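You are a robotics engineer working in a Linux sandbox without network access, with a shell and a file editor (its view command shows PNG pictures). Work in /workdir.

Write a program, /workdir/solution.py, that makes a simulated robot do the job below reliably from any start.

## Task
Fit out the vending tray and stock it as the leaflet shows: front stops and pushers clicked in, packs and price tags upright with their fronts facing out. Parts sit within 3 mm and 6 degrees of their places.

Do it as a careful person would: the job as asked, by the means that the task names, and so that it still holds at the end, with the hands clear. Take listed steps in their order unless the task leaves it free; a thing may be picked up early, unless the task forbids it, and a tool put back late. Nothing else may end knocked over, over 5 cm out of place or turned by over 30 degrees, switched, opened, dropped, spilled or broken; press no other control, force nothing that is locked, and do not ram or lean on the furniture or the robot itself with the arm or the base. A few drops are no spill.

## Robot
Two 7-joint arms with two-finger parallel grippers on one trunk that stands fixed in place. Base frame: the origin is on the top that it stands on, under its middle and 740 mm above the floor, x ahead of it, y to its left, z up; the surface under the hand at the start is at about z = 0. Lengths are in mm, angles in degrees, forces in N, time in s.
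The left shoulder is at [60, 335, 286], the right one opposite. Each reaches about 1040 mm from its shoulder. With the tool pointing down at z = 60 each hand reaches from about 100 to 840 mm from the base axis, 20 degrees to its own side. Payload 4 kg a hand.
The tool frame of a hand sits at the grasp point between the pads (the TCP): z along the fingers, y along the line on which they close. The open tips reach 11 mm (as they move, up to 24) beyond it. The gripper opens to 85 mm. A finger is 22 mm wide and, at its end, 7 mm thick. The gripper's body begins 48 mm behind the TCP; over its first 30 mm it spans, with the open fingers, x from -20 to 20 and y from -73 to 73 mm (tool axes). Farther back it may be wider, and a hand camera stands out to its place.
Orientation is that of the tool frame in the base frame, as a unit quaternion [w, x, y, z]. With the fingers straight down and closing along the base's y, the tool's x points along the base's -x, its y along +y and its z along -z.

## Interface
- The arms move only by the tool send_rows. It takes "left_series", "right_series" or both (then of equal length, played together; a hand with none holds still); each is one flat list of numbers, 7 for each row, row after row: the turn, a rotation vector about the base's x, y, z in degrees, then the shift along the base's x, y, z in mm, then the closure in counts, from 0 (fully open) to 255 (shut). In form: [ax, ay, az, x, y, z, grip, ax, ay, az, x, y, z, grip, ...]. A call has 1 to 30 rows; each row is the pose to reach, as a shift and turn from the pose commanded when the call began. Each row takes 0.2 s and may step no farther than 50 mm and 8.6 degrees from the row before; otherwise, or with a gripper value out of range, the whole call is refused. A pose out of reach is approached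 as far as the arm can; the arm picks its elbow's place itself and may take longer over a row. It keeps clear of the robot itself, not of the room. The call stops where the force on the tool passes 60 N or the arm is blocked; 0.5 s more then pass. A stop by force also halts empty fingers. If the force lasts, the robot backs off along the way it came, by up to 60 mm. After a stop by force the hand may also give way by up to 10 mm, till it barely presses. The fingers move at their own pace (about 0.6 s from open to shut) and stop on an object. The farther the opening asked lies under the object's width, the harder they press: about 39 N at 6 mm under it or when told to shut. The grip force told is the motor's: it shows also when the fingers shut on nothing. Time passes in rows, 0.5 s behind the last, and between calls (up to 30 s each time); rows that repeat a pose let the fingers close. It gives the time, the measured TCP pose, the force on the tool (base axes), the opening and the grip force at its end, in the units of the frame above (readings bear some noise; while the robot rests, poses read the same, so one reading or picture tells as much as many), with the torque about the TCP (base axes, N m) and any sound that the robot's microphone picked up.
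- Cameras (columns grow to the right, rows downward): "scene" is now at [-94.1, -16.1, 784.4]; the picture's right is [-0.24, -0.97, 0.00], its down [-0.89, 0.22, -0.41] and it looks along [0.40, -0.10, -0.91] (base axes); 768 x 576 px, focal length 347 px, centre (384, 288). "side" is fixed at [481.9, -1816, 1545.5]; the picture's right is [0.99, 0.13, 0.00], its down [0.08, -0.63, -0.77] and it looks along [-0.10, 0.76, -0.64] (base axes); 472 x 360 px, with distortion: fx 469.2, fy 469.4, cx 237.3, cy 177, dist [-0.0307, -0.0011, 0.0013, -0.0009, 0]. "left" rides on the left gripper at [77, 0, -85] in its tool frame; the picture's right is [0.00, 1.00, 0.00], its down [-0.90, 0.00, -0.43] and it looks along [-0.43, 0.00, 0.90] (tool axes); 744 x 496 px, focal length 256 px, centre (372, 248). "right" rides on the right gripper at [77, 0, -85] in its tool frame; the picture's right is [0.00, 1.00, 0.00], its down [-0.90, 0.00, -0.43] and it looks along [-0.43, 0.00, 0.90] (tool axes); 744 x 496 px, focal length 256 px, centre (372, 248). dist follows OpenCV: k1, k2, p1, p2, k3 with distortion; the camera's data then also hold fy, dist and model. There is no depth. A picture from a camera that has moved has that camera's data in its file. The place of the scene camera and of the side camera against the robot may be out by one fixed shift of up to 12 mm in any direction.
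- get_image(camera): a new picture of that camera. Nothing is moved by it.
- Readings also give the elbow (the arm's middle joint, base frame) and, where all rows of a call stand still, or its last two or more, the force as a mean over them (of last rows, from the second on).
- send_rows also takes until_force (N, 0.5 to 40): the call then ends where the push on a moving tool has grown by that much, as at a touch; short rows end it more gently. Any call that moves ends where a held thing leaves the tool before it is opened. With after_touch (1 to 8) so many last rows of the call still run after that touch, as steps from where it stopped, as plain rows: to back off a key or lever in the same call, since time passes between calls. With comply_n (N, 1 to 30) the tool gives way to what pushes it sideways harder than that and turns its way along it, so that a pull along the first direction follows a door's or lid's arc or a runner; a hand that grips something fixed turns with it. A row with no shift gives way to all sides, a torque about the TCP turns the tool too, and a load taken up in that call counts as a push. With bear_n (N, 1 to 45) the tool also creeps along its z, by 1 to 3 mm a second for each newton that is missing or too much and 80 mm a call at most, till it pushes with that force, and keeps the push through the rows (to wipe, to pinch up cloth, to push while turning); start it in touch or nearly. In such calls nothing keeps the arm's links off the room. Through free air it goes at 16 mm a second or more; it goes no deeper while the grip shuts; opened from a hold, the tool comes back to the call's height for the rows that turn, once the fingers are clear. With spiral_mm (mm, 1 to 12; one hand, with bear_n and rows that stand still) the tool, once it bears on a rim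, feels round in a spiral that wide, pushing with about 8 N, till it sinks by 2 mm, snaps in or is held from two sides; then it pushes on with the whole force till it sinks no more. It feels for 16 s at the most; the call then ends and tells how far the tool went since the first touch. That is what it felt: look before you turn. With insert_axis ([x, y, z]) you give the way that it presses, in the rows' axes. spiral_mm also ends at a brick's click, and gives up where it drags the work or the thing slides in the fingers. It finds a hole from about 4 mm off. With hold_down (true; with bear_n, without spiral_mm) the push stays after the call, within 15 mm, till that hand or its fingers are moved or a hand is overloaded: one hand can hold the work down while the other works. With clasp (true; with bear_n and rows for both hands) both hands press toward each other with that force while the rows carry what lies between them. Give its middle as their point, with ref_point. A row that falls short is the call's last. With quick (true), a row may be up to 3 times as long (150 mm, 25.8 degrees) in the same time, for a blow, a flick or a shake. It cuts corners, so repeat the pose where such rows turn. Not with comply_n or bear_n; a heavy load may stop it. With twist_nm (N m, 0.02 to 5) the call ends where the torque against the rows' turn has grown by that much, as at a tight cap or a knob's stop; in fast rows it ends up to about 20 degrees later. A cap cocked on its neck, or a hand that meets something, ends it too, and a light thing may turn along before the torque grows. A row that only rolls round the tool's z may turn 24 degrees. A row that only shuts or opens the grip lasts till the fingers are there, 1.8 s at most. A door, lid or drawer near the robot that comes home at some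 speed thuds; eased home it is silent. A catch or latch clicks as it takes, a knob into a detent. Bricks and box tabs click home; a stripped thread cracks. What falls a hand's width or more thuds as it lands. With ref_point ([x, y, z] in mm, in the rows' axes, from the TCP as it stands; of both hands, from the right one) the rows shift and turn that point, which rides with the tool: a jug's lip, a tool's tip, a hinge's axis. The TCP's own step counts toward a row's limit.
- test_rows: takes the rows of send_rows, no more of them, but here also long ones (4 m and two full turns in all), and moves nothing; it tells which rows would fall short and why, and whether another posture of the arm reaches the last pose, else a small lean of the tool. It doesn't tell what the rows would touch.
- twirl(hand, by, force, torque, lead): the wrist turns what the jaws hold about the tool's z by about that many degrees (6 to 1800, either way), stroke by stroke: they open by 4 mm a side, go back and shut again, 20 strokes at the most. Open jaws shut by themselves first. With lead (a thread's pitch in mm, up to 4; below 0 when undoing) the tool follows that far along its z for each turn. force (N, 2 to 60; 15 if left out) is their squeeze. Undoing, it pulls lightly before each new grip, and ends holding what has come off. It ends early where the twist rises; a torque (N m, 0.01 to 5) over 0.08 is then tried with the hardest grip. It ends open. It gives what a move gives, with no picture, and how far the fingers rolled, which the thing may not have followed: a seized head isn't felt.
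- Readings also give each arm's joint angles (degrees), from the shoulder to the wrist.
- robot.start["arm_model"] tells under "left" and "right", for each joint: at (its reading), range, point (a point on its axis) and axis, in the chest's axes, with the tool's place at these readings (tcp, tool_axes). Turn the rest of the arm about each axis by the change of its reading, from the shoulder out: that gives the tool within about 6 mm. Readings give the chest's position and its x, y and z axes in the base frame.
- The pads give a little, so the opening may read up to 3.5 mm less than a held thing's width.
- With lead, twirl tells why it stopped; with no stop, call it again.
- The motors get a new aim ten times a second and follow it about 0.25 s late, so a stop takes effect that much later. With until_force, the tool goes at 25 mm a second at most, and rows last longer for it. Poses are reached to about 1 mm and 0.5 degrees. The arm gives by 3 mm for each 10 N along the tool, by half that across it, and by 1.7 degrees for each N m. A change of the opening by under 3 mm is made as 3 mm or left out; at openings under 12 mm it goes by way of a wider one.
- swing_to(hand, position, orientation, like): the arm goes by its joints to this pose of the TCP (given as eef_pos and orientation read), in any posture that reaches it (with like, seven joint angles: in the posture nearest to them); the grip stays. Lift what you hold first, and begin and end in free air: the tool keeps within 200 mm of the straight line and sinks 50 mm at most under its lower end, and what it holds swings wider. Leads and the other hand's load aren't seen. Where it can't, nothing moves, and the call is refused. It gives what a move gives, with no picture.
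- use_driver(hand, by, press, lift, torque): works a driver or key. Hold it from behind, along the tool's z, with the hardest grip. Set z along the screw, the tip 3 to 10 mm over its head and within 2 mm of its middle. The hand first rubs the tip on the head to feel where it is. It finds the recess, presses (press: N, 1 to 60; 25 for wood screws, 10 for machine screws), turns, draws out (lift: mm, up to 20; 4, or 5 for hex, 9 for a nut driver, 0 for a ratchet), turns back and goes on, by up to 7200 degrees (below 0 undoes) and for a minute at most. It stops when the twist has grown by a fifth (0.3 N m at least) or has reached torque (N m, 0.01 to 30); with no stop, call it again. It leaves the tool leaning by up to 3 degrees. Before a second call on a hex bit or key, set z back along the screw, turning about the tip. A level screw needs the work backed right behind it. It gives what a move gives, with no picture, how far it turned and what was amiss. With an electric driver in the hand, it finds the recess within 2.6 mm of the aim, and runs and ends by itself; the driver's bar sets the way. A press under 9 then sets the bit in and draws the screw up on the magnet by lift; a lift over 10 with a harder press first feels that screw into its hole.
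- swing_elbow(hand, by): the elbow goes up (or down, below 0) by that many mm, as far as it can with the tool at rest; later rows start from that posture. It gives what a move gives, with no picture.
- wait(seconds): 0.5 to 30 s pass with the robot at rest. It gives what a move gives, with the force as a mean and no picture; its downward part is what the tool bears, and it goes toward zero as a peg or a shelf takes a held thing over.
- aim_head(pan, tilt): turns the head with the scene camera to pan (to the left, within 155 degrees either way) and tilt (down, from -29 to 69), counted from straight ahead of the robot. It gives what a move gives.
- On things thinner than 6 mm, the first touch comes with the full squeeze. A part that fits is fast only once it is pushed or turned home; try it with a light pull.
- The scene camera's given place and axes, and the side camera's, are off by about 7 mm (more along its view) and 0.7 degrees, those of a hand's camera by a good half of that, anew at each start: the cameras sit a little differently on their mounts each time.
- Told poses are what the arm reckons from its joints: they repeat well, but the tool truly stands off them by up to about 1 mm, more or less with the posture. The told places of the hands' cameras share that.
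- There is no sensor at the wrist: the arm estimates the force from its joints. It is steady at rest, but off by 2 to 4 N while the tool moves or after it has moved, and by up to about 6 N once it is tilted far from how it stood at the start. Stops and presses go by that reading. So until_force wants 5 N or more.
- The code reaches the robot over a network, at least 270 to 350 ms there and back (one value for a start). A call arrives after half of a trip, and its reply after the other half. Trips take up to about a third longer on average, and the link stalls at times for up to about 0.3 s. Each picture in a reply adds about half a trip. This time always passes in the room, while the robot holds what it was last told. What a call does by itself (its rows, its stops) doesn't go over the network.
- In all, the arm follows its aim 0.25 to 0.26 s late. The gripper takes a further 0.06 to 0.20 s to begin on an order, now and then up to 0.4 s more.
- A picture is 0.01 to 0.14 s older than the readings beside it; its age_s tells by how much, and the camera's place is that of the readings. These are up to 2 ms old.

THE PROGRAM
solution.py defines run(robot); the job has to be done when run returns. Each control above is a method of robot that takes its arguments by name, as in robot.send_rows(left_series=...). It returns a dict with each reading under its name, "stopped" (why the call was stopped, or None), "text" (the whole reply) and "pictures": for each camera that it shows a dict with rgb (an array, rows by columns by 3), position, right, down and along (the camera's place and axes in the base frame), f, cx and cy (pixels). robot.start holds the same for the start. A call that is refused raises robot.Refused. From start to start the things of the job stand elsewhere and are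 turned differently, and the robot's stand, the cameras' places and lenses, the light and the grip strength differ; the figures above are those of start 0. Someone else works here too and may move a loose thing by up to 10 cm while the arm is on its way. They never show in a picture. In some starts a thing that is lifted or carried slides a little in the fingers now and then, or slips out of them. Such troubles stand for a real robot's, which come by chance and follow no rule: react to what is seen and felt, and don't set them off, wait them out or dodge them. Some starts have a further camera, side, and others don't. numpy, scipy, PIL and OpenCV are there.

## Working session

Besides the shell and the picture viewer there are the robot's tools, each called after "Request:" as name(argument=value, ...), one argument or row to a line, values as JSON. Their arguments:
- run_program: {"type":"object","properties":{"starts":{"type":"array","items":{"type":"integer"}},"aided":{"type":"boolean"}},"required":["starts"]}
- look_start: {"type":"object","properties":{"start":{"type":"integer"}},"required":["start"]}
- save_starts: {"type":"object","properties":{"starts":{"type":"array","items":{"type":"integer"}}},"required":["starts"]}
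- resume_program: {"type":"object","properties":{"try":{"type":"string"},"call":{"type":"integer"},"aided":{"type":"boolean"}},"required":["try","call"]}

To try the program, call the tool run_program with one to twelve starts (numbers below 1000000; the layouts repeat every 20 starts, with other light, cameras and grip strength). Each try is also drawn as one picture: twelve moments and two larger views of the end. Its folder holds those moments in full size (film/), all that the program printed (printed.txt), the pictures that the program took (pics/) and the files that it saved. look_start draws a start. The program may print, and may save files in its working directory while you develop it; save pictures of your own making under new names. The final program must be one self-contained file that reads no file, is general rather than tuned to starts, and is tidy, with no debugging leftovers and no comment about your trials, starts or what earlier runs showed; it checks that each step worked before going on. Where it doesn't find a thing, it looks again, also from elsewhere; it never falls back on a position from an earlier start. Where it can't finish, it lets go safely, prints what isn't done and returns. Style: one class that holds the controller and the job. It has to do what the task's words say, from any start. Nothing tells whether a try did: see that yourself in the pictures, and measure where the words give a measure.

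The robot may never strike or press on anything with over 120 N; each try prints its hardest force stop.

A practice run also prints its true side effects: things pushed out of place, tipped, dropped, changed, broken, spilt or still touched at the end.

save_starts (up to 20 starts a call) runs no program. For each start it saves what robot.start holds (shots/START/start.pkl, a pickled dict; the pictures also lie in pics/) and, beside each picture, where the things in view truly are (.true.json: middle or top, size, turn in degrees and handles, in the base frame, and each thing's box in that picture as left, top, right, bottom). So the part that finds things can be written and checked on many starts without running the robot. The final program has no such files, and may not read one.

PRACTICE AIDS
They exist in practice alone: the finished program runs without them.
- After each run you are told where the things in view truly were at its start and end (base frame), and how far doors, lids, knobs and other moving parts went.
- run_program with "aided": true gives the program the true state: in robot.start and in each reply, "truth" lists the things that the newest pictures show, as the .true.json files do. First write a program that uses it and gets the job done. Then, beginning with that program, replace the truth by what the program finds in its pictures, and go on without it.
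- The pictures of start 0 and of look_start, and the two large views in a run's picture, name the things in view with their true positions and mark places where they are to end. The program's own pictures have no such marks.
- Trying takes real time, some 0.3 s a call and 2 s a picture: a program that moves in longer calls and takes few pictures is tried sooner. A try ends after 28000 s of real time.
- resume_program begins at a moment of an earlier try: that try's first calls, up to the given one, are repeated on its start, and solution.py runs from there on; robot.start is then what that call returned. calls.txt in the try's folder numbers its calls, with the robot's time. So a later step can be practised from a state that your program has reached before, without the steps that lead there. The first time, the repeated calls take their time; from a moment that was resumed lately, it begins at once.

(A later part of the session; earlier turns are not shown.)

```bash
cd /workdir && sed -n 1,400p src/f_job.py
```

```text
# ---------------------------------------------------------------- the job

HOVER, CRUISE = 55.0, 120.0
SLIDE = 9.0  # how far a part may have slid in the fingers and still be set in its place
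HAVENS = {hand: [pointing_down(x, y * side, z, yaw * side) for x, y, z, yaw in (
    (-20, 765, 300, 190), (450, 600, 300, 125), (480, 430, 330, 105), (430, 200, 340, 70))]
    for hand, side in SIDE.items()}
PARKED_ARMS = {
    hand: grown(arm_boxes(hand, *arm_postures(SHOULDERS[hand], side, HAVENS[hand][0], SWIVELS[0])[1:]), 8)
    for hand, side in SIDE.items()}
ANYHOW = {hand: (0.0, None) for hand in SIDE}  # seating costs for a part that is only to be moved
HOLDER_SLOTS = [HOLDER @ shift(0, y, 4) for y in (-75, 0, 75)]
SPIRAL = np.array([radius * np.exp(2j * np.pi * radius) for radius in 0.62 * np.sqrt(np.arange(48))])


def leaflet_steps():
    """The leaflet's steps in order: for each place its part, its spot on the plate, the height that
    the part clears above and just before its seat, and whether it clicks in."""
    def place(shape, colour, x, y, clear, entry, clicks=False):
        return Record(shape=shape, colour=colour, pose=shift(x, y, PLATE), clear=clear, entry=entry,
                      clicks=clicks, part=None, name=f"{colour} {shape.name} at x {x:.0f}, y {y:.0f}")

    return ([place(DIVIDER, "white", -8.2, y, 28, 18) for y in (-100, -40, 40, 100)]
            + [place(STOP, "blue", -71.7, y, 48, 18, True) for y in LANES.values()]
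            + [place(PUSHER, "orange", 5.7, y, 48, 12, True) for y in LANES.values()]
            + [place(TAG, colour, -100.4, y, 30, 18) for colour, y in LANES.items()]
            + [place(SMALL_PACK, colour, x, LANES[colour], clear, clear - 4)
               for colour in ("purple", "teal") for x, clear in ((-21.9, 58), (-49.4, 82))]
            + [place(LARGE_PACK, "red", -35.6, 0, 82, 54)])


def new_part(shape, colour):
    prints = () if colour not in LANES else (TAG_FRONT,) if shape is TAG else (
        PACK_FRONTS[colour], PACK_BACK, PACK_SIDES)
    return Record(shape=shape, colour=colour, prints=prints, pose=None, last=None, lead=0.0,
                  hand=None, grip=None, place=None, set_aside=False, fallen=False, misses=0)


def vacate(part):
    if part.place:
        part.place.part, part.place = None, None


def unread(part):
    return bool(part.prints) and part.lead < 4


def by_distance(parts, pose):
    return sorted(parts, key=lambda part: apart(part.pose, pose)[0])


class Stocker:
    """Controls the two arms and works through the leaflet. A step that goes wrong raises RuntimeError."""

    def __init__(self, robot):
        self.robot, self.state = robot, robot.start
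        self.aims = {hand: self.tool(hand) for hand in SIDE}
        self.gaps = {hand: 85.0 for hand in SIDE}
        self.mounts, self.shunned, self.wound = {}, [], set()
        self.snapped = self.upset = False
        self.tray = self.bench = self.leaflet = None
        self.places = leaflet_steps()
        self.parts = sorted((new_part(place.shape, place.colour) for place in self.places),
                            key=lambda part: (not part.prints, -part.shape.size.prod()))

    # ------------------------------------------------------------ what is where

    def tool(self, hand):
        pose = shift(*self.state[hand + "_eef_pos"])
        pose[:3, :3] = Rotation.from_quat(np.roll(self.state[hand + "_orientation"], -1)).as_matrix()
        return pose

    def held(self, hand):
        return next((part for part in self.parts if part.hand == hand), None)

    def standing(self, *but):
        """The parts that are known to be somewhere out of the hands."""
        return [part for part in self.parts
                if part.pose is not None and not part.hand and all(part is not other for other in but)]

    def missing(self):
        return [part for part in self.parts if part.pose is None and not part.hand]

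    def fixtures(self):
        known = [(self.tray, TRAY_BOXES), (self.bench, BENCH_BOXES), (self.leaflet, LEAFLET_BOXES)]
        return np.concatenate([NO_BOXES] + [placed(pose, boxes) for pose, boxes in known if pose is not None])

    def load(self, hand):
        """The hand and what it holds, in the tool frame."""
        part = self.held(hand)
        return np.concatenate([gripper_boxes(self.state[hand + "_finger_gap"]),
                               placed(part.grip, part.shape.boxes) if part else NO_BOXES])

    def arm(self, hand):
        return arm_boxes(hand, self.state[hand + "_elbow"], apply(self.tool(hand), -HAND_LENGTH * Z))

    def obstacles(self, *but, hand=None):
        """Everything that a hand must keep off: given the hand, the other arm too."""
        boxes = [[TABLE], BODY_BOXES, self.fixtures(), part_boxes(self.standing(*but))]
        if hand:
            boxes += [self.arm(OTHER[hand]), placed(self.tool(OTHER[hand]), self.load(OTHER[hand]))]
        return np.concatenate(boxes)

    # ------------------------------------------------------------ moving

    def series(self, hand, poses):
        """Tool poses as rows from the pose last commanded; their turns run on past half a circle."""
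        aim, rows, turned = self.aims[hand], [], np.zeros(3)
        grip = np.clip(round(255 * (1 - self.gaps[hand] / 85.3)), 0, 255)
        for pose in poses:
            ways = turn_between(aim, pose) + np.outer((0, -360, 360), unit(turn_between(aim, pose)))
            turned = ways[np.argmin(np.linalg.norm(ways - turned, axis=1))]
            rows += map(float, (*turned, *(pose - aim)[:3, 3], grip))
        return {hand + "_series": rows}

    def reaches(self, hand, poses):
        """Asks the robot whether the arm can follow these poses."""
        some = poses[::-1][::1 + (len(poses) - 1) // 30][::-1]
        return f"{hand} hand would fall short" not in self.robot.test_rows(**self.series(hand, some))["text"]

    def send(self, hand, poses, **options):
        """Plays tool poses; tells whether the call was stopped."""
        self.state = self.robot.send_rows(**self.series(hand, poses), **options)
        self.aims[hand] = self.tool(hand) if self.state["stopped"] else poses[-1]
        self.snapped |= "snap" in self.state["text"]
        for holder, part in zip(SIDE, map(self.held, SIDE)):
            if part and (self.state[holder + "_finger_gap"] < max(part.width - 6, 0.8)
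                         or self.state[holder + "_finger_force"] < 3):
                part.hand, part.pose, part.last = None, None, self.tool(holder)[:3, 3]
                raise RuntimeError(f"the {part.shape.name} left the hand")
        return bool(self.state["stopped"])

    def follow(self, hand, rows):
        """Moves through free air and checks that the hand arrives; if not, it backs off the way it came."""
        start = self.tool(hand)
        for first in range(0, len(rows), 30):
            if self.send(hand, rows[first:first + 30]):
                raise RuntimeError(f"the {hand} hand was stopped: {self.state['stopped']}")
            here = self.tool(hand)
            gap, angle = apart(here, self.aims[hand])
            self.aims[hand] = between(self.aims[hand], here, 1.0 if gap > 2 or angle > 1.5 else 0.25)
            if gap > 8 or angle > 4:
                reached = np.argmin([np.dot(apart(here, row), (1, 5)) for row in rows[:first + 30]])
                self.send(hand, in_steps([here, *[start, *rows[:reached]][:-4:-1]], 42.0, 8.0))
                self.shunned.append((hand, rows[-1]))
                self.wound.add(hand)
                raise RuntimeError(f"the {hand} hand fell short of its pose")

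    def glide(self, hand, goal):
        self.follow(hand, in_steps([self.aims[hand], goal], 15.0, 8.0))

    def travel(self, hand, goal, gap=None, low=False):
        """Takes the hand to a pose by a clear route: above all the parts, or low among the known ones."""
        near, joints = max(apart(self.tool(hand), goal)) < 10, self.state[hand + "_joint angles"]
        if hand in self.wound or not near and min(joints[1], joints[5]) < 0:
            self.unwind(hand)
            near = max(apart(self.tool(hand), goal)) < 10
        load, boxes = self.load(hand), self.obstacles(hand=hand)
        if gap is not None and gap != self.gaps[hand]:
            load = np.concatenate([load, gripper_boxes(gap)])
            if not near and clearance(placed(self.tool(hand), load), boxes) < 6:
                self.glide(hand, raised(self.tool(hand), 60))
            self.gaps[hand] = gap
        if near:
            return self.glide(hand, goal)
        for rows in routes(hand, self.aims[hand], goal, self.state[hand + "_joint angles"][6], load, boxes,
                           0 if low and not self.missing() else CRUISE):
            if self.reaches(hand, rows):
                return self.follow(hand, rows)
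        self.shunned.append((hand, goal))
        self.wound.add(hand)
        raise RuntimeError(f"no clear way for the {hand} hand")

    def feel(self, hand, goal, force, length=3.0):
        """Moves straight toward a pose until the hand meets something; tells whether it did."""
        steps = in_steps([self.aims[hand], goal], length, 3.0)
        return any(self.send(hand, steps[first:first + 30], until_force=force)
                   for first in range(0, len(steps), 30))

    def set_gap(self, hand, gap):
        self.gaps[hand] = gap
        self.send(hand, [self.aims[hand]] * 2)
        return self.state[hand + "_finger_gap"]

    def park(self, hand):
        """Takes a hand out of the other's way."""
        if apart(self.tool(hand), HAVENS[hand][0])[0] > 20:
            self.travel(hand, HAVENS[hand][0])

    def unwind(self, hand):
        """Swings an arm that has turned over, or met a joint's end, back into its usual posture."""
        self.wound.discard(hand)
        here = self.tool(hand)
        self.feel(hand, raised(here, max(280 - here[2, 3], 0)), 15, 6.0)
        for goal in HAVENS[hand] if self.tool(hand)[2, 3] > 200 else ():
            with contextlib.suppress(self.robot.Refused):
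                self.state = self.robot.swing_to(
                    hand=hand, position=goal[:3, 3].tolist(),
                    orientation=np.roll(Rotation.from_matrix(goal[:3, :3]).as_quat(), 1).tolist(),
                    like=arm_postures(SHOULDERS[hand], SIDE[hand], goal, SWIVELS[0])[0].tolist())
                break
        self.aims[hand] = self.tool(hand)

    # ------------------------------------------------------------ looking

    def look(self, camera):
        view = make_view(self.robot.get_image(camera=camera)["pictures"][camera])
        view.hand, view.camera, view.bench = camera, view.told @ self.mounts.get(camera, np.eye(4)), self.bench
        hands = {hand: placed(self.tool(hand), gripper_boxes(self.state[hand + "_finger_gap"])) for hand in SIDE}
        own = hands.pop(camera, NO_BOXES)[:-3]
        view.screens = np.concatenate([own, *hands.values(), BODY_BOXES, *map(self.arm, SIDE)])
        view.blind = box_mask(view, grown(own, 3))
        return view

    def find_tray(self):
        """The tray's rough pose, from the head."""
        for pan, tilt in ((0, 62), (-25, 55), (25, 55), (0, 45)):
            self.state = self.robot.aim_head(pan=pan, tilt=tilt)
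            view = self.look("scene")
            score, pose = match_tray(view, (350, 0), 300, range(-30, 31, 3), 3.0)
            if score > 0.4:
                return view, fit_lines(view, STRIPES, pose, np.array([5, 5, 0.1, 0.1, 0.1, 2]), reaches=(3, 2))[0]
        raise RuntimeError("the tray is not to be seen")

    def survey(self):
        """Finds the tray, sets the cameras right by it, and finds the leaflet and all the parts."""
        for hand in SIDE:
            self.park(hand)
        scene, self.tray = self.find_tray()
        self.leaflet = find_leaflet(scene, self.tray)[1]
        x, y = self.tray[:2, 3]
        over_tray, beside = [scene], []
        for hand, side in SIDE.items():
            used = []
            for height, slant in ((380, 0.1), (230, 0.15), (155, 0.3), (230, 0.25)):
                over_tray += self.view_of((x, y), height, used, slant, [hand])
            for there in (x + 100, x - 100):
                beside += self.view_of((there, y + side * 280), 360, [])
        sightings, yaw = [], heading(self.tray, DIVIDER)
        for view in over_tray:
            pose = match_tray(view, (x, y), 30, [yaw], 1.5)[1]
            _, edges, count = fit_lines(view, STRIPES, pose, np.array([5, 5, 8, 1, 1, 2]), reaches=(6, 4, 2))
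            sightings += [(view, edges)] * (count > 40)
        if any(sum(view.hand == hand for view, _ in sightings) < 2 for hand in SIDE):
            raise RuntimeError("the hand cameras do not show the tray")
        self.tray, self.mounts = calibrate(sightings, self.tray)
        for view in over_tray + beside:
            view.camera, view.bench = view.told @ self.mounts.get(view.hand, np.eye(4)), self.tray
        self.bench = fit_lines(over_tray[1], FRAME, self.tray, np.array([2, 2, 0.1, 0.1, 0.1, 2]))[0]
        self.leaflet = find_leaflet(scene, self.bench)[1]
        self.account(over_tray + beside)

    def note(self, part, found):
        """Takes over a fit; which way round a print is stays as it was unless the fit shows it better."""
        pose = found.pose
        known = part.pose is not None and difference(part.shape, pose, part.pose)[1] < 30
        if known and (not part.prints or found.lead < min(part.lead, 6)):
            pose = min((pose @ flip for flip in part.shape.alike), key=lambda way: apart(way, part.pose)[1])
        part.pose, part.lead = pose, max(found.lead, part.lead if known else 0)
        part.last = pose[:3, 3]

    def seek(self, views, part, hints):
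        """Finds a part in these views, or marks it as missing."""
        found = sought(views, part, self.standing(part), self.fixtures(), hints)
        if found.merit > LIKELY:
            self.note(part, found)
        else:
            part.pose = None

    def account(self, views):
        for part in self.missing():
            self.seek(views, part, [self.bench @ slot for slot in HOLDER_SLOTS] if part.shape is TAG else [])

    def refresh(self, view, focus=None):
        """Checks the loose parts in view against the picture; those near the focus are measured anew."""
        for part in sorted(self.standing(), key=lambda part: part is not focus):
            if part is focus:
                middle = shift(*apply(part.pose, part.shape.middle))
                self.seek([view], part, [part.pose, middle @ turn("z", 180) @ inverse(middle) @ part.pose])
            elif not part.place and best_views([view], part, part.pose):
                away = np.linalg.norm(part.pose[:2, 3] - view.camera[:2, 3])
                if away < 0.9 * view.camera[2, 3] + 40:
                    found = judge([view], part, [part.pose], self.standing(part), self.fixtures())
                    if found.share > 0.6 and found.merit < 0.3:
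                        part.pose = None
                    elif found.share > 0.8 and found.merit > SURE and view.camera[2, 3] < 260:
                        self.note(part, found)
        self.account([view])

    def view_of(self, spot, height, used, slant=0.15, hands=tuple(SIDE)):
        """Looks down on a spot from a side that is not among the directions used before."""
        options = np.array(list(itertools.product(np.arange(-150.0, 181.0, 30.0), {height, min(height, 290)},
                                                  {slant, max(slant, 0.3), 0.5})))
        tools = np.array([pointing_down(*spot[:2], z, yaw) @ shift(back * z - 77, 0, 85) for yaw, z, back in options])
        yaws = options[:, 0]
        boxes = np.concatenate([self.obstacles(), *PARKED_ARMS.values()])
        cost = tightness(hand_clearance(tools, np.full(len(yaws), 85.0), boxes, 30.0), 10, 30)
        cost += (options - (0, height, slant)) @ (0, -0.015, 2) + sum(2.0 * (np.abs(wrap(yaws - yaw)) < 70) for yaw in used)
        costs = {hand: cost + reach_cost(hand, tools) + self.shunning(hand, tools)
                 + np.linalg.norm(self.tool(hand)[:2, 3] - spot[:2]) / 400
                 - 0.1 * tools[:, :3, 0] @ self.tool(hand)[:3, 0] for hand in hands}
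        hand = min(costs, key=lambda hand: costs[hand].min())
        if np.isinf(costs[hand].min()):
            return []
        used.append(yaws[costs[hand].argmin()])
        self.park(OTHER[hand])
        self.travel(hand, tools[costs[hand].argmin()], 85.0)
        return [self.look(hand)]

    def search(self):
        """Looks for the missing parts: where they were last, then from the head, then all over the table."""
        x, y = self.tray[:2, 3]
        spots = [(part.last, height) for height in (300, 330) for part in self.missing() if part.last is not None]
        spots += [None] + [(np.array([there, y + dy]), 400) for dy in (0, 260, -260, 480, -480)
                           for there in (170, x + 130)]
        views, used = [], []
        for part in self.missing():
            part.fallen = True
        for spot in spots:
            if not self.missing():
                return
            if spot is None:
                for hand in SIDE:
                    self.park(hand)
            seen = self.view_of(*spot, used) if spot else [self.look("scene")]
            for view in seen:
                self.refresh(view)
            views += seen
            used = used[-1:]
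            self.account(views)

    def read_print(self, part):
        """Looks at a printed part's faces until it is sure which one is the front."""
        facing = np.degrees(np.arctan2(part.pose[1, 0], part.pose[0, 0]))
        used = [facing + 90, facing - 90]
        for _ in range(3):
            if part.pose is not None and unread(part):
                for view in self.view_of(part.last, 250, used, 0.45):
                    self.refresh(view, part)

    def track_tray(self, view):
        """Measures the tray anew in a close view, as it has some play in its frame."""
        held = [placed(self.tool(hand), self.load(hand)[len(gripper_boxes(0)):]) for hand in SIDE]
        boxes = np.concatenate([part_boxes(self.standing()), self.fixtures(), *held])
        pose, _, count = fit_lines(view, STRIPES, self.tray, np.array([2, 2, 0.01, 0.01, 0.01, 0.4]), boxes, (5, 3, 2))
        if count >= 12:
            self.tray = shift(*pose[:2, 3]) @ turn("z", heading(pose, DIVIDER))
            for place in self.places:
                if place.part:
                    place.part.pose = self.tray @ place.pose

    def fault(self, views, part, place):
        """What these views show to be wrong with a part in its place, if anything."""
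        seat = self.tray @ place.pose
        found = seat_fit(views, part, seat, self.standing(part), self.fixtures())
        gap, angle = difference(part.shape, found.pose, seat)
        if found.share < 0.3:
            return None
        if found.merit < 0.45:
            return "is not in its place"
        if gap > 2.2 or angle > 4.5:
            return f"is off by {gap:.1f} mm and {angle:.1f} degrees"
        if part.prints and found.lead > 6 and apart(found.pose, seat)[1] > 90:
            return "faces the wrong way"
        return None

    # ------------------------------------------------------------ planning

    def shunning(self, hand, tools):
        """Extra cost for tool poses like those that have gone wrong."""
        return sum(3.0 * akin(tools, pose, 30, 16) for who, pose in self.shunned if who == hand)

    def costs_at(self, hand, part, pose, rise, extras, gone=()):
        boxes = np.concatenate([self.obstacles(part, *gone), PARKED_ARMS[OTHER[hand]]])
        cost, opening = grasp_costs(hand, part, pose, boxes, rise, extras)
        return cost + self.shunning(hand, pose @ part.shape.grasps.pose), opening

    def blockers(self, part, pose):
        """The fewest movable parts that have to go before a hand can hold this part at this pose, tallest first."""
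        def possible(gone):
            return any(np.isfinite(self.costs_at(hand, part, pose, HOVER, (8,), gone)[0]).any() for hand in SIDE)

        near = [other for other in by_distance(self.standing(part), pose)
                if apart(other.pose, pose)[0] < 220 and not (other.place and other.place.clicks)]
        for spared in near[::-1] if possible(near) else ():
            fewer = [other for other in near if other is not spared]
            near = fewer if possible(fewer) else near
        return sorted(near if possible(near) else [], key=lambda other: -apply(other.pose, other.shape.points)[:, 2].max())

    def bearing(self, part):
        """The pose to grasp a part at: level if it leans only a little."""
        level = resting(part, part.pose, self.fixtures())
        gap, angle = apart(level, part.pose)
        return level if gap < 7 and angle < 12 else part.pose

    def seatings(self, part, place):
        """For each hand: the cost of each grasp at the place, and the part's pose there."""
        ways = np.array([place.pose @ flip for flip in (part.shape.alike[:1] if part.prints else part.shape.alike)])
```

```bash
cd /workdir && sed -n 401,800p src/f_job.py
```

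```text
        found = {}
        for hand in SIDE:
            costs = np.array([self.costs_at(hand, part, self.tray @ way, place.clear, (8,))[0] for way in ways])
            found[hand] = costs.min(0) + seating_costs(part), ways[costs.argmin(0)]
        return found

    def transfer(self, part, giver, first, width, seatings):
        """The best grasp for the other hand to take the part over with, and where."""
        grasps, (x, y) = part.shape.grasps, self.tray[:2, 3]
        cost = seatings[OTHER[giver]][0] + hold_costs(part)
        which = np.argsort(cost)[:min(60, np.isfinite(cost).sum())]
        cost = cost[which] + tightness(hands_apart(first, width, grasps.pose[which], grasps.width[which]), 4, 14)
        spots = [(380, y + SIDE[giver] * 230, 190), (380, y - SIDE[giver] * 230, 190),
                 (x + 50, 0, 220), (x + 50, 0, 300)]
        best = Record(cost=np.inf)
        for k in np.argsort(cost)[:4]:
            if cost[k] + 0.5 < best.cost:
                extra, pose = meeting_place(giver, first, grasps.pose[which[k]], spots, self.obstacles(part))
                if cost[k] + extra < best.cost:
                    best = Record(cost=cost[k] + extra, grasp=which[k], meeting=pose)
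        return best

    def plan(self, part, seatings, present=None):
        """The best way to pick this part up for its place, by one hand alone or to be handed over."""
        pose, grasps, options, picks = self.bearing(part), part.shape.grasps, [], {}
        tools = pose @ grasps.pose
        for hand in SIDE:
            cost, opening = self.costs_at(hand, part, pose, HOVER, (14, 8))
            cost += hold_costs(part) + np.linalg.norm(self.tool(hand)[:2, 3] - pose[:2, 3]) / 1000
            if hand == present:
                cost -= 0.5 * akin(tools, self.tool(hand), np.inf, 25) + 0.5 * akin(tools, self.tool(hand), 20, 12)
            picks[hand] = cost, opening
            options += [(np.min(cost + seatings[hand][0]), hand, np.argmin(cost + seatings[hand][0]), False)]
        for hand, (cost, _) in picks.items():
            left = cost.copy()
            for _ in range(10):
                k = np.argmin(left)
                if left[k] + 5 >= min(options)[0]:
                    break
                options += [(cost[k] + 4 + self.transfer(part, hand, grasps.pose[k], grasps.width[k], seatings).cost,
                             hand, k, True)]
                left[akin(tools, tools[k], 12, 13)] = np.inf
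        cost, hand, k, handed = min(options)
        return Record(cost=cost if part.misses < 3 else np.inf, part=part, pose=pose, hand=hand, grasp=k,
                      tool=tools[k], handed=handed, opening=picks[hand][1][k])

    # ------------------------------------------------------------ handling

    def approach(self, plan, seatings):
        """Brings a hand over a part, looking first from above everything and then from close by."""
        part, close, to_read = plan.part, False, seatings is not ANYHOW
        for _ in range(7):
            if np.isinf(plan.cost):
                raise RuntimeError(f"the {part.shape.name} cannot be grasped where it is")
            height = HOVER if close else max(HOVER, CRUISE + 25 - plan.tool[2, 3])
            self.park(OTHER[plan.hand])
            self.travel(plan.hand, raised(plan.tool, height), plan.opening, close)
            self.refresh(self.look(plan.hand), part)
            if to_read and height == HOVER and not self.missing():
                self.read_print(part)
                to_read = False
            if self.missing():
                raise RuntimeError(f"a {self.missing()[0].shape.name} is not where it was")
            plan = self.plan(part, seatings, plan.hand)
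            gap, angle = apart(self.tool(plan.hand), raised(plan.tool, height))
            close = np.isfinite(plan.cost) and gap < 30 and angle < 20
            if close and height == HOVER:
                return plan
        raise RuntimeError(f"the {part.shape.name} does not stay in one place")

    def grip(self, hand, part, k, pose):
        """Shuts the fingers on a part that stands at pose, gently on a pack, and checks the hold."""
        grasps = part.shape.grasps
        width, opening = grasps.width[k], self.gaps[hand]
        gap = self.set_gap(hand, width - 3 if part.shape in PACKS else max(width - 10, 0))
        if not max(width - 4, 1) < gap < width + 1.8 or self.state[hand + "_finger_force"] < 4:
            self.set_gap(hand, opening)
            raise RuntimeError(f"the fingers closed to {gap:.1f} mm on a {part.shape.name} {width:.0f} mm wide")
        grip = inverse(self.tool(hand)) @ pose
        nominal = inverse(grasps.pose[k])
        part.grip = shift(*(apply(grip, grasps.contact[k]) - apply(nominal, grasps.contact[k])) * (1, 0, 1)) @ nominal
        part.hand, part.width, part.grasp = hand, width, k

    def pick(self, plan, seatings):
        """Picks a part up; gives the plan as it stands after the close look."""
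        plan = self.approach(plan, seatings)
        hand, grasps = plan.hand, plan.part.shape.grasps
        self.travel(hand, raised(plan.tool, HOVER - 4), plan.opening, True)
        try:
            if grasps.depth[plan.grasp] < 8:
                self.feel(hand, raised(plan.tool, 14), 9)
                self.feel(hand, raised(plan.tool, -5), 7, 2.0)
                spare = tip_reach(grasps.width[plan.grasp]) - tip_reach(plan.opening) - 0.5
                self.glide(hand, raised(self.tool(hand), max(spare, 0)))
            else:
                self.feel(hand, plan.tool, 9, 4.0)
            if (self.tool(hand) - plan.tool)[2, 3] > 3.5:
                raise RuntimeError("the fingers met something on their way down")
            self.grip(hand, plan.part, plan.grasp, plan.pose)
        except RuntimeError:
            self.shunned.append((hand, plan.tool))
            plan.part.misses += 1
            raise
        plan.part.misses, plan.part.fallen = 0, False
        self.glide(hand, raised(self.tool(hand), 45))
        return plan

    def hand_over(self, part, seatings):
        """Passes the held part to the other hand."""
        giver, taker, grasps, width = part.hand, OTHER[part.hand], part.shape.grasps, part.width
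        way = self.transfer(part, giver, inverse(part.grip), width, seatings)
        if np.isinf(way.cost):
            raise RuntimeError(f"the {part.shape.name} cannot be handed over as it is held")
        self.travel(giver, way.meeting @ inverse(part.grip), low=True)
        pose = self.tool(giver) @ part.grip
        goal = pose @ grasps.pose[way.grasp]
        self.travel(taker, goal @ shift(z=-60), min(grasps.width[way.grasp] + 16, 85))
        try:
            self.glide(taker, goal @ shift(z=-30))
            if self.feel(taker, goal, 9):
                raise RuntimeError("the taking hand met something")
            self.grip(taker, part, way.grasp, pose)
        except RuntimeError:
            self.glide(taker, goal @ shift(z=-80))
            raise
        self.set_gap(giver, min(width + 12, 85))
        self.glide(giver, self.tool(giver) @ shift(z=-70))
        self.park(giver)

    def let_go(self, hand):
        part = self.held(hand)
        part.hand, part.pose = None, self.tool(hand) @ part.grip
        part.last = part.pose[:3, 3]
        self.set_gap(hand, min(part.width + 8, 85))
        self.glide(hand, raised(self.tool(hand), 45))

    def put_down(self, hand):
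        """Sets the held part down on a free spot of the table, upright if the grip allows it."""
        part, here = self.held(hand), self.tool(hand)
        ways = np.array([rest @ flip @ inverse(part.grip) for rest in part.shape.rests for flip in part.shape.alike])
        depth = -corners(placed(ways, gripper_boxes(part.width)))[..., 2].min((1, 2))
        way = ways[np.argmin(lean_of(ways) + 5 * np.maximum(depth, 0) - 25 * ((ways @ part.grip)[:, 2, 2] > 0.9))]
        tools = np.array([self.bench @ shift(x, y) @ turn("z", yaw) @ way for x in range(-120, 281, 40)
                          for y in range(-520, 521, 40) for yaw in range(0, 360, 60)])
        spots = tools @ part.grip
        cost = reach_cost(hand, tools) + self.shunning(hand, tools) + 2 * ramp(spots[:, 0, 3], 340, 180)
        cost += np.linalg.norm((tools - here)[:, :2, 3], axis=1) / 400
        cost += 2 * (np.linalg.norm(spots[:, :2, 3] - part.last[:2], axis=1) < 70)
        boxes = self.obstacles(hand=hand)[1:]
        cost += tightness(clearance(placed(tools, self.load(hand)), boxes), 8, 30)
        cost += tightness(clearance(placed(spots, part.shape.boxes), boxes, 80.0), 10, 80)
        goal = tools[np.argmin(cost)]
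        self.travel(hand, raised(goal, 45), low=True)
        self.feel(hand, raised(goal, -25), 7, 2.5)
        self.let_go(hand)
        part.set_aside = True

    def drag(self, part):
        """Draws a part that cannot be grasped away from what lies round it, with the shut fingers on its top."""
        own, boxes = placed(part.pose, part.shape.boxes), self.obstacles(part)
        low, high = corners(own)[..., 2].min(), corners(own)[..., 2].max()
        spot = apply(part.pose, part.shape.middle)
        tools = np.array([shift(*spot[:2], high) @ turn("z", yaw) @ turn("y", 180 + lean) @ shift(z=-tip_reach(0))
                          for yaw in range(0, 360, 30) for lean in (0, -25, 25)])
        beside, options = boxes[corners(boxes)[..., 2].max(1) > low + 3], []
        for length, way, hand in itertools.product((12, 25, 45), CIRCLE, SIDE):
            path = np.array([shift(*share * length * way) for share in np.linspace(0, 1, 5)])
            room = clearance(placed(path, own), beside)
            if room.min() > min(room[0], 0) - 1:
                hands = placed(path[::2, None] @ tools, gripper_boxes(0))
                gaps = clearance(hands, np.concatenate([boxes, PARKED_ARMS[OTHER[hand]]]), 8.0).min(0)
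                cost = (reach_cost(hand, path[::4, None] @ tools).mean(0) + tightness(gaps, 0.8, 6)
                        + lean_of(tools) / 25 - room[-1] / 5 + self.shunning(hand, tools))
                options.append(Record(cost=cost.min(), hand=hand, tool=tools[cost.argmin()], move=path[-1]))
        best = min(options, key=lambda option: option.cost, default=None)
        if not best or np.isinf(best.cost):
            raise RuntimeError(f"the {part.shape.name} can neither be grasped nor drawn clear")
        hand = best.hand
        self.park(OTHER[hand])
        self.travel(hand, raised(best.tool, 30), 0.0)
        self.feel(hand, shift(z=low - high) @ best.tool, 7, 2.0)
        self.feel(hand, shift(z=-2.5) @ best.move @ self.aims[hand], 18)
        self.glide(hand, raised(self.tool(hand), 50))
        self.shunned.append((hand, best.tool))
        part.pose, part.last, part.misses = None, spot + best.move[:3, 3], 0

    def move_aside(self, part):
        """Takes a part to a free spot of the table, or else first what keeps the fingers from it."""
        blocker = part
        for _ in range(4):
            plan = self.plan(blocker, ANYHOW)
            if np.isfinite(plan.cost):
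                vacate(blocker)
                return self.put_down(self.pick(plan, ANYHOW).hand)
            blocker = (self.blockers(blocker, plan.pose) or [blocker])[0]
        vacate(part)
        return self.drag(part)

    def free_hands(self):
        """Lifts both hands clear and sets down what they hold; a part that is stuck is left where it is."""
        for hand in sorted(SIDE, key=lambda hand: bool(self.held(hand))):
            here = self.tool(hand)
            if here[2, 3] < 140 and self.feel(hand, raised(here, 50), 14, 5.0) and self.held(hand):
                self.let_go(hand)
            if self.held(hand):
                self.park(OTHER[hand])
                self.put_down(hand)

    # ------------------------------------------------------------ seating

    def stir(self, hand, goal):
        """Rubs the held part round a widening spiral on what it rests on; tells whether it dropped."""
        start = (self.tool(hand) - goal)[:3, 3]
        for arc in np.split(SPIRAL, 8):
            stopped = self.send(hand, [shift(*start + (spot.real, spot.imag, -3.5)) @ goal for spot in arc])
            here = (self.tool(hand) - goal)[:3, 3]
            if here[2] < start[2] - 1.6 or stopped or self.snapped:
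                self.send(hand, [shift(*here) @ goal])
                return not stopped
        self.send(hand, [shift(*start) @ goal] * 2)
        return False

    def lower(self, hand, goal, place):
        """Lowers the held part by feel; gives the height over its seat at which it comes to rest."""
        touched = self.feel(hand, raised(goal, place.entry), 8, 4.0)
        for _ in range(5):
            if not touched:
                self.feel(hand, shift(*(self.aims[hand] - goal)[:2, 3], -5) @ goal, 7, 1.5 if place.entry < 30 else 3.0)
            seated = (self.tool(hand) - goal)[2, 3] < (2.6 if place.clicks else SLIDE)
            if seated or self.snapped or place.shape in PACKS or not self.stir(hand, goal):
                break
            touched = False
        return (self.tool(hand) - goal)[2, 3]

    def press(self, hand):
        """Pushes down, harder step by step, until the part is heard to snap in or the fingers slide."""
        start, rest, force = self.tool(hand), self.state[hand + "_wrist_force"][2], 0.0
        for wanted in (12, 19, 26, 33, 40, 47):
            if self.snapped or (start - self.tool(hand))[2, 3] > SLIDE:
                break
            aim = self.aims[hand]
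            if self.send(hand, in_steps([aim, raised(aim, -0.45 * max(wanted - force, 1))], 3.0, 3.0)):
                break
            force = self.state[hand + "_wrist_force"][2] - rest
        self.send(hand, [shift(*(self.tool(hand) - self.aims[hand])[:3, 3]) @ self.aims[hand]])

    def confirm(self, hand, part, place):
        """Checks from a little to one side that the part just let go sits in its place."""
        here = self.tool(hand)
        inward = np.sign((self.tray - here)[:3, 3] @ here[:3, 1])
        self.travel(hand, raised(here @ shift(y=45 * inward), 20), low=True)
        view = self.look(hand)
        self.track_tray(view)
        fault = self.fault([view], part, place)
        if fault:
            part.fallen = True
            self.seek([view], part, [part.pose])
            raise RuntimeError(f"the {part.shape.name} {fault}")

    def seat(self, part, place, seatings):
        """Sets the held part in its place; it is seated once it is heard to click, or seen to sit right."""
        hand, self.snapped = part.hand, False
        target = seatings[hand][1][part.grasp] @ inverse(part.grip)
        self.travel(hand, raised(self.tray @ target, place.clear), low=True)
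        self.track_tray(self.look(hand))
        goal = self.tray @ target
        self.glide(hand, raised(goal, place.clear - 2))
        if self.lower(hand, goal, place) > SLIDE + 4 * place.clicks and not self.snapped:
            raise RuntimeError(f"the {part.shape.name} does not go into its place")
        if place.clicks:
            self.press(hand)
            if not self.snapped:
                raise RuntimeError(f"the {part.shape.name} does not click in")
            part.place, place.part = place, part
        self.let_go(hand)
        if not place.clicks:
            self.confirm(hand, part, place)
        part.pose, part.place, place.part = self.tray @ place.pose, place, part

    # ------------------------------------------------------------ the leaflet's steps

    def loose(self):
        return [part for part in self.standing() if not part.place]

    def bring(self, place):
        """Seats the part that is easiest to bring to this place, unless something has to be moved aside first:
        what has strayed onto the tray, is in the fingers' way, stands awkwardly or does not show its print."""
        strays = [part for part in self.loose() if box_distance(
            apply(part.pose, part.shape.middle) * (1, 1, 0), placed(self.tray, TRAY_BOXES[1:2])) < 1]
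        if strays:
            return self.move_aside(strays[0])
        parts = [part for part in self.loose() if (part.shape, part.colour) == (place.shape, place.colour)]
        if not parts:
            raise RuntimeError(f"no {place.colour} {place.shape.name} is to be found")
        seatings = self.seatings(parts[0], place)
        if all(np.isinf(costs).all() for costs, _ in seatings.values()):
            seat = self.tray @ place.pose
            return self.move_aside((self.blockers(parts[0], seat) or by_distance(self.loose(), seat))[0])
        plan = min((self.plan(part, seatings) for part in parts), key=lambda plan: plan.cost)
        if plan.cost >= (np.inf if plan.part.set_aside else self.plan(plan.part, ANYHOW).cost + 7.5):
            return self.move_aside(plan.part)
        plan = self.pick(plan, seatings)
        if unread(plan.part) and not plan.part.set_aside:
            return self.put_down(plan.hand)
        if plan.handed:
            self.hand_over(plan.part, seatings)
        return self.seat(plan.part, place, seatings)

    def attempt(self, name, step, tries):
        """Tries a step anew after each setback; tells whether it worked."""
        for _ in range(tries):
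            try:
                step()
                return True
            except (RuntimeError, self.robot.Refused) as setback:
                print(f"{name}: {setback}")
                self.upset = True
        return False

    def fill(self):
        """Works on the first open place; after a setback the hands are freed and the parts found again first."""
        if self.upset or self.missing():
            self.free_hands()
            self.search()
            if any(place.part and place.shape in PACKS for place in self.places):
                self.inspect()
            self.upset = False
        for place in self.open_places()[:1]:
            self.bring(place)

    def inspect(self):
        """Looks the tray over; a part that two pairs of views show amiss gives up its place."""
        suspects = [place for place in self.places if place.part and not place.clicks]
        for height in (290, 260):
            used = [90.0, -90.0]
            views = [view for _ in range(2) for view in self.view_of(apply(self.tray, (-40, 0, 0)), height, used, 0.4)]
            for view in views:
                self.track_tray(view)
            suspects = [place for place in suspects if views and self.fault(views, place.part, place)]
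            if not suspects:
                return
        for part in [place.part for place in suspects]:
            print(f"{part.place.name}: it does not sit right")
            vacate(part)
            part.fallen = True
            self.seek(views, part, [part.pose])

    def withdraw(self):
        self.free_hands()
        for hand in SIDE:
            self.park(hand)

    def open_places(self):
        return [place for place in self.places if not place.part]

    def stock(self):
        """Fills the open places in the leaflet's order; tells whether all are filled."""
        for _ in range(4 * len(self.places)):
            if not self.open_places():
                return True
            if not self.attempt(self.open_places()[0].name, self.fill, 12):
                break
        return False

    def work(self):
        for _ in range(3 if self.attempt("Survey", self.survey, 3) else 0):
            if not self.stock() or not self.attempt("Inspection", self.inspect, 2) or not self.open_places():
                break
        self.attempt("Withdrawing", self.withdraw, 4)
        undone = "; ".join(place.name for place in self.open_places())
        print(f"Not done: {undone}" if undone else "The tray is fitted out and stocked.")


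def run(robot):
    Stocker(robot).work()
```

```bash
cd /workdir && cat ed.py t13.py t9.py lg.sh rv.py te.py
```

```text
def sub(f,a,b,n=1):
    f=f if '.' in f else __import__('glob').glob('/workdir/src/'+f+'_*.py')[0]
    s=open(f).read(); assert s.count(a)>=1,(f,a); assert n==0 or s.count(a)==1,('many',a); open(f,'w').write(s.replace(a,b))
def fn(f,name,new):
    """replace a function or method by name"""
    import re
    f=__import__('glob').glob('/workdir/src/'+f+'_*.py')[0]; s=open(f).read()
    m=re.search(r'^( *)def '+name+r'\(.*?(?=\n+^\1\S|\n+^\S|\n*\Z)',s,re.S|re.M); assert m,name
    new=new.strip('\n')
    if new: s=s[:m.start()]+new+s[m.end():]
    else: s=s[:m.start()]+s[m.end():].lstrip('\n')
    open(f,'w').write(s)
# re-seek fallen parts in recorded views:  run start n colour shape
from rv import *
ims=[]
for a in sys.argv[1:]:
    run,s,n,name=a.split(':'); J,v,T=load(int(run),int(s),int(n))
    c=[p for p in J.parts if name in p.colour+' '+p.shape.name and not p.place and not p.hand]
    p=([p for p in c if p.pose is None] or sorted(c,key=lambda p:np.linalg.norm(p.pose[:2,3]-v.camera[:2,3])))[0]
    p.fallen=True; t0=time.time(); f=sought([v],p,J.standing(p),J.fixtures(),[] if p.pose is None else [p.pose])
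    if not f.merit: print(a,'none'); continue
    mid=apply(f.pose,p.shape.middle); m=[(t['centre']-mid,t['tilt']) for t in T or [] if np.linalg.norm(mid-t['centre'])<25 and np.allclose(sorted(t['size']),sorted(p.shape.size),atol=1.1)]
    J.note(p,f); dt=time.time()-t0; pl=J.plan(p,ANYHOW)
    print(a,f'm{f.merit:.2f}',mid.round(1),'tilt %.0f'%np.degrees(np.arccos(f.pose[2,2])),m,f'{dt:.1f}s','plan %.1f'%pl.cost,'lean %.0f'%lean_of(pl.tool),p.shape.grasps.width[pl.grasp],flush=True)
    z=int(np.clip(round(420/(p.shape.size.max()*1.5*256/np.linalg.norm(v.camera[:3,3]-mid))),1,8)); im=big(v,z); draw_part(im,v,p,f.pose,z); ims.append(crop(im,v,mid,z,420))
sheet(ims,3)
# kinematic dry run: perfect robot, no vision
from sv import *
def fwd(h,T):
    j,e,w=arm_postures(SHOULDERS[h],SIDE[h],T,10.); return np.degrees(np.arcsin((e-SHOULDERS[h])[:2]@unit((w-SHOULDERS[h])[:2])/UPPER_ARM)),j,e
class Fake(Stocker):
    def send(s,h,poses,**o):
        st=s.state=dict(s.state); stop=False
        if s.held(h) and o.get('until_force'):
            p=s.held(h); low=[apply(T@p.grip,p.shape.points)[:,2].min() for T in poses]
            on=box_distance(apply(poses[-1]@p.grip,p.shape.middle)*(1,1,0),placed(s.tray,TRAY_BOXES[1:2]))<1
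            floor=PLATE if on else 0
            if low[-1]<floor: poses=[raised(poses[-1],floor-low[-1])]; stop=True
        elif o.get('until_force') and not s.held(OTHER[h]):
            lo=corners(placed(poses[-1],gripper_boxes(s.gaps[h])))[...,2].min()
            if lo<0: poses=[raised(poses[-1],-lo)]; stop=True
        for T in poses:
            f,j,e=fwd(h,T); s.rows+=1
            if f<s.worst[0]: s.worst=(f,h,T[:3,3].round())
            s.j7=max(s.j7,abs(j[6]))
        st[h+'_eef_pos']=T[:3,3]; st[h+'_orientation']=np.roll(Rotation.from_matrix(T[:3,:3]).as_quat(),1); j[1]=abs(j[1]); st[h+'_joint angles']=j; st[h+'_elbow']=e
        st[h+'_finger_gap']=s.gaps[h]; st[h+'_finger_force']=20; s.aims[h]=T; return stop
    def grip(s,h,part,k,pose):
        s.gaps[h]=part.shape.grasps.width[k]; s.send(h,[s.aims[h]]); part.grip=inverse(part.shape.grasps.pose[k]); part.hand,part.width,part.grasp=h,s.gaps[h],k
    def look(s,c): s.looks.append((c[0],*apply(s.tool(c),(77,0,-85)).round().astype(int),int(pyaw(s.tool(c)@turn('y',180))),int(fwd(c,s.tool(c))[0]))); return None
    def refresh(s,*a): pass
    def track_tray(s,*a): pass
    def fault(s,*a): return None
    def read_print(s,p): pass
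    def press(s,h): s.snapped=True
    def reaches(s,h,poses):
        P=np.array(poses); j,e,w=arm_postures(SHOULDERS[h],SIDE[h],P[:,None],SWIVELS)
        d=np.linalg.norm(w[:,0]-SHOULDERS[h],axis=1); r=np.linalg.norm((w[:,0]-SHOULDERS[h])[:,:2],axis=1)
        ok=(d<734)&(d>244)&(r>110)&((np.abs(j[...,5])<116)&(np.abs(j[...,6])<174)).any(1)
        if not ok.all(): s.txt+=' short'
        return ok.all()
    def unwind(s,h):
        s.wound.discard(h); s.txt+=' UNWIND'; s.send(h,[HAVENS[h][0]])
    def travel(s,h,goal,*a,**k):
        try: Stocker.travel(s,h,goal,*a,**k)
        except RuntimeError:
            import traceback; print('NOWAY',h,traceback.extract_stack()[-2].name,s.tool(h)[:3,3].round(),goal[:3,3].round(),round(lean_of(goal)))
            pickle.dump((h,s.tool(h),goal,s.state[h+'_joint angles'][6],s.load(h),s.obstacles(hand=h)),open(f'/tmp/noway{arg}_{s.rows}.pkl','wb')); raise
    def move_aside(s,p): s.txt+=' ASIDE'; Stocker.move_aside(s,p)
    def seat(s,part,pl,se):
        s.txt+=f' {pl.shape.name[:2]}:{part.hand[0]}'+(f'/{lean_of(part.shape.grasps.pose[part.grasp]):.0f}' if lean_of(part.shape.grasps.pose[part.grasp])>5 else ''); Stocker.seat(s,part,pl,se)
    def pick(s,plan,se):
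        if plan.cost>(8.5 if plan.handed else 3.5) and se['left'][1] is not None:
            p=plan.part; k=plan.grasp; g=p.shape.grasps; T=plan.tool
            print('HIGH',p.colour,p.shape.name,p.pose[:3,3].round(),round(pyaw(p.pose)),plan.hand,'H'*plan.handed,'%.1f'%plan.cost,'reach %.1f %.1f'%tuple(reach_cost(plan.hand,np.array([T,raised(T,55)]))),'pick %.1f'%s.costs_at(plan.hand,p,plan.pose,HOVER,(14,8))[0][k],'hold %.1f'%hold_costs(p)[k],'seatgrasp %.1f total %.1f'%(seating_costs(p)[k],se[plan.hand][0][k]),'w',g.width[k],g.contact[k].round(),'any %.1f'%s.plan(p,{h:(0.,None) for h in SIDE}).cost)
        plan=Stocker.pick(s,plan,se); s.txt+=f" [{plan.hand[0]}{'H' if plan.handed else ''}{plan.cost:.1f}"+(f"/{lean_of(plan.tool):.0f}]" if lean_of(plan.tool)>12 else ']'); return plan
for arg in sys.argv[1:]:
    s=int(arg.split(':')[0])
    f,tray,m=CAL[s]; d=pickle.load(open(f,'rb')); F=pickle.load(open(f'found/found{s}.pkl','rb')); t0=time.time()
    J=Fake(Record(start=d['start'],Refused=KeyError)); J.rows=0; J.worst=(99,); J.j7=0; J.looks=[]; J.txt=''
    for h in SIDE: J.park(h)
    M=np.eye(4); rng=np.random.default_rng(abs(hash(tuple(map(int,arg.replace(':',',').split(','))))))
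    if ':' in arg: M=shift(*np.array(list(map(float,arg.split(':')[1].split(','))))-tray[:2,3])
    tray=M@tray; J.tray=tray; J.leaflet=M@F.pop(); x,y=tray[:2,3]; J.bench=shift(x,y)
    for hand,side in SIDE.items():
        used=[]
        for height, slant in ((380, 0.1), (230, 0.15), (155, 0.3), (230, 0.25)): J.view_of((x, y), height, used, slant, [hand])
        for there in (x + 100, x - 100): J.view_of((there, y + side * 280), 360, [])
    print('##',arg,tray[:2,3].round(),len(J.looks),'worst',J.worst,round(J.j7)); J.worst=(99,)
    J.bench=shift(*tray[:2,3])
    for a,b,P in F:
        p=[p for p in J.parts if p.pose is None and (p.shape.name,p.colour)==(a,b)][0]; p.pose=M@P
        if ':' in arg and p.shape not in (DIVIDER,TAG):
            for _ in range(200):
                c=shift(*apply(p.pose,p.shape.middle)[:2]); Q=shift(*rng.normal(0,10+_,2))@c@turn('z',rng.uniform(0,360))@inverse(c)@M@P
                if clearance(placed(Q,p.shape.boxes),J.obstacles(p)[1:])>12 and clearance(placed(Q,p.shape.boxes),BODY_BOXES,50.)>28: break
            p.pose=Q
        p.last=p.pose[:3,3]; p.lead=9*(rng.random()>.1)
    for p in J.missing(): J.parts.remove(p); print('missing',p.shape.name)
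    J.survey=lambda:None; J.search=lambda:None
    J.work(); print('  ',J.txt,'| worst',J.worst,'j7 %.0f'%J.j7,'rows',J.rows,f'{time.time()-t0:.0f}s',flush=True)
#!/bin/bash
# lg.sh run start from to [grep]
awk -v a=$3 -v b=$4 '$1>=a && $1<=b' runs/$(printf %03d $1)_start$2/log.txt | sed 's/  */ /g; s/STOP.* \(\[[^]]*\] e \)/STOP \1/; s/\] e \(\[[^]]*\]\)\[[^]]*\]/] e\1/; s/true-est/T-E/' | grep -E "${5:-.}" | cut -c1-150
from dev import *
SH={x.name:x for x in (DIVIDER,STOP,PUSHER,TAG,SMALL_PACK,LARGE_PACK)}
def restore(job,c):
    for k in ("gaps","mounts","tray","bench","leaflet","shunned"): setattr(job,k,c[k])
    for p,q in zip(job.parts,c["parts"]):
        vars(p).update(q,shape=SH[q["shape"]],place=None if q["place"] is None else job.places[q["place"]])
        if p.place: p.place.part=p
def loadf(f):
    d=pickle.load(open(f,'rb'))
    if 'pic' not in d:
        J=Stocker(Record(start=d['state'])); restore(J,d); return J
    pic=dict(d['pic'],rgb=cv2.imdecode(d['pic']['rgb'],1))
    J=Stocker(Record(start=d['state'],get_image=lambda camera:{'pictures':{camera:pic}})); restore(J,d)
    v=J.look(d['cam']); v.raw=pic['rgb']; v.file=f; return J,v,d['truth']
def load(run,s,n): return loadf(f'/workdir/runs/{run:03d}_start{s}/v{n:03d}.pkl')
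def overlay(J,v,s=2,tray=None):
    im=big(v,s)
    for p in J.parts:
        if p.hand: draw_part(im,v,p,J.tool(p.hand)@p.grip,s,(0,0,255))
        elif p.pose is not None: draw_part(im,v,p,p.pose,s)
    return im
if __name__=='__main__':
    run,s=map(int,sys.argv[1:3]); ims=[]
    for n in sys.argv[3:]:
        J,v,t=load(run,s,int(n.rstrip('r'))); z=2 if len(sys.argv)==4 else 1
        ims.append(big(v,z) if n.endswith('r') else overlay(J,v,z))
    sheet(ims,min(2,len(ims)))
# true end errors against the tray as the dividers/stops/pushers/tags truly stand
import sys,glob,pickle,numpy as np
np.set_printoptions(precision=1,suppress=True,linewidth=200)
run=int(sys.argv[1])
for d in sorted(glob.glob(f'runs/{run:03d}_start*')):
    T={}
    fs=sorted(glob.glob(d+'/v*.pkl'))
    x=pickle.load(open(fs[-1],'rb')); tray=x['tray']; tr=x['truth']
    if len(sys.argv)>2: print(tr[:3])
    tg={'divider':[(-8.2,y) for y in(-100,-40,40,100)],'stop':[(-71.7,y) for y in(-70,0,70)],'pusher':[(5.7,y) for y in(-70,0,70)],'tag':[(-100.4,y) for y in(-70,0,70)],'battery':[(-21.9,70),(-49.4,70)],'cable':[(-21.9,-70),(-49.4,-70)],'charger':[(-35.6,0)]}
    out={}
    for t in tr:
        k=[k for k in tg if k in t['name']]
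        if not k: continue
        p=(np.linalg.inv(tray)@np.r_[t['centre'],1])[:2]; e=min((p-q for q in tg[k[0]]),key=np.linalg.norm)
        out.setdefault(k[0],[]).append(e)
    ref=np.mean(sum((out.get(k,[]) for k in('stop','pusher','tag')),[]),0)
    print(d[14:],ref,' '.join(k[:3]+''.join(str(e-ref) for e in out[k]) for k in('battery','cable','charger','divider') if k in out).replace('  ',' ').replace('[ ','['))
```

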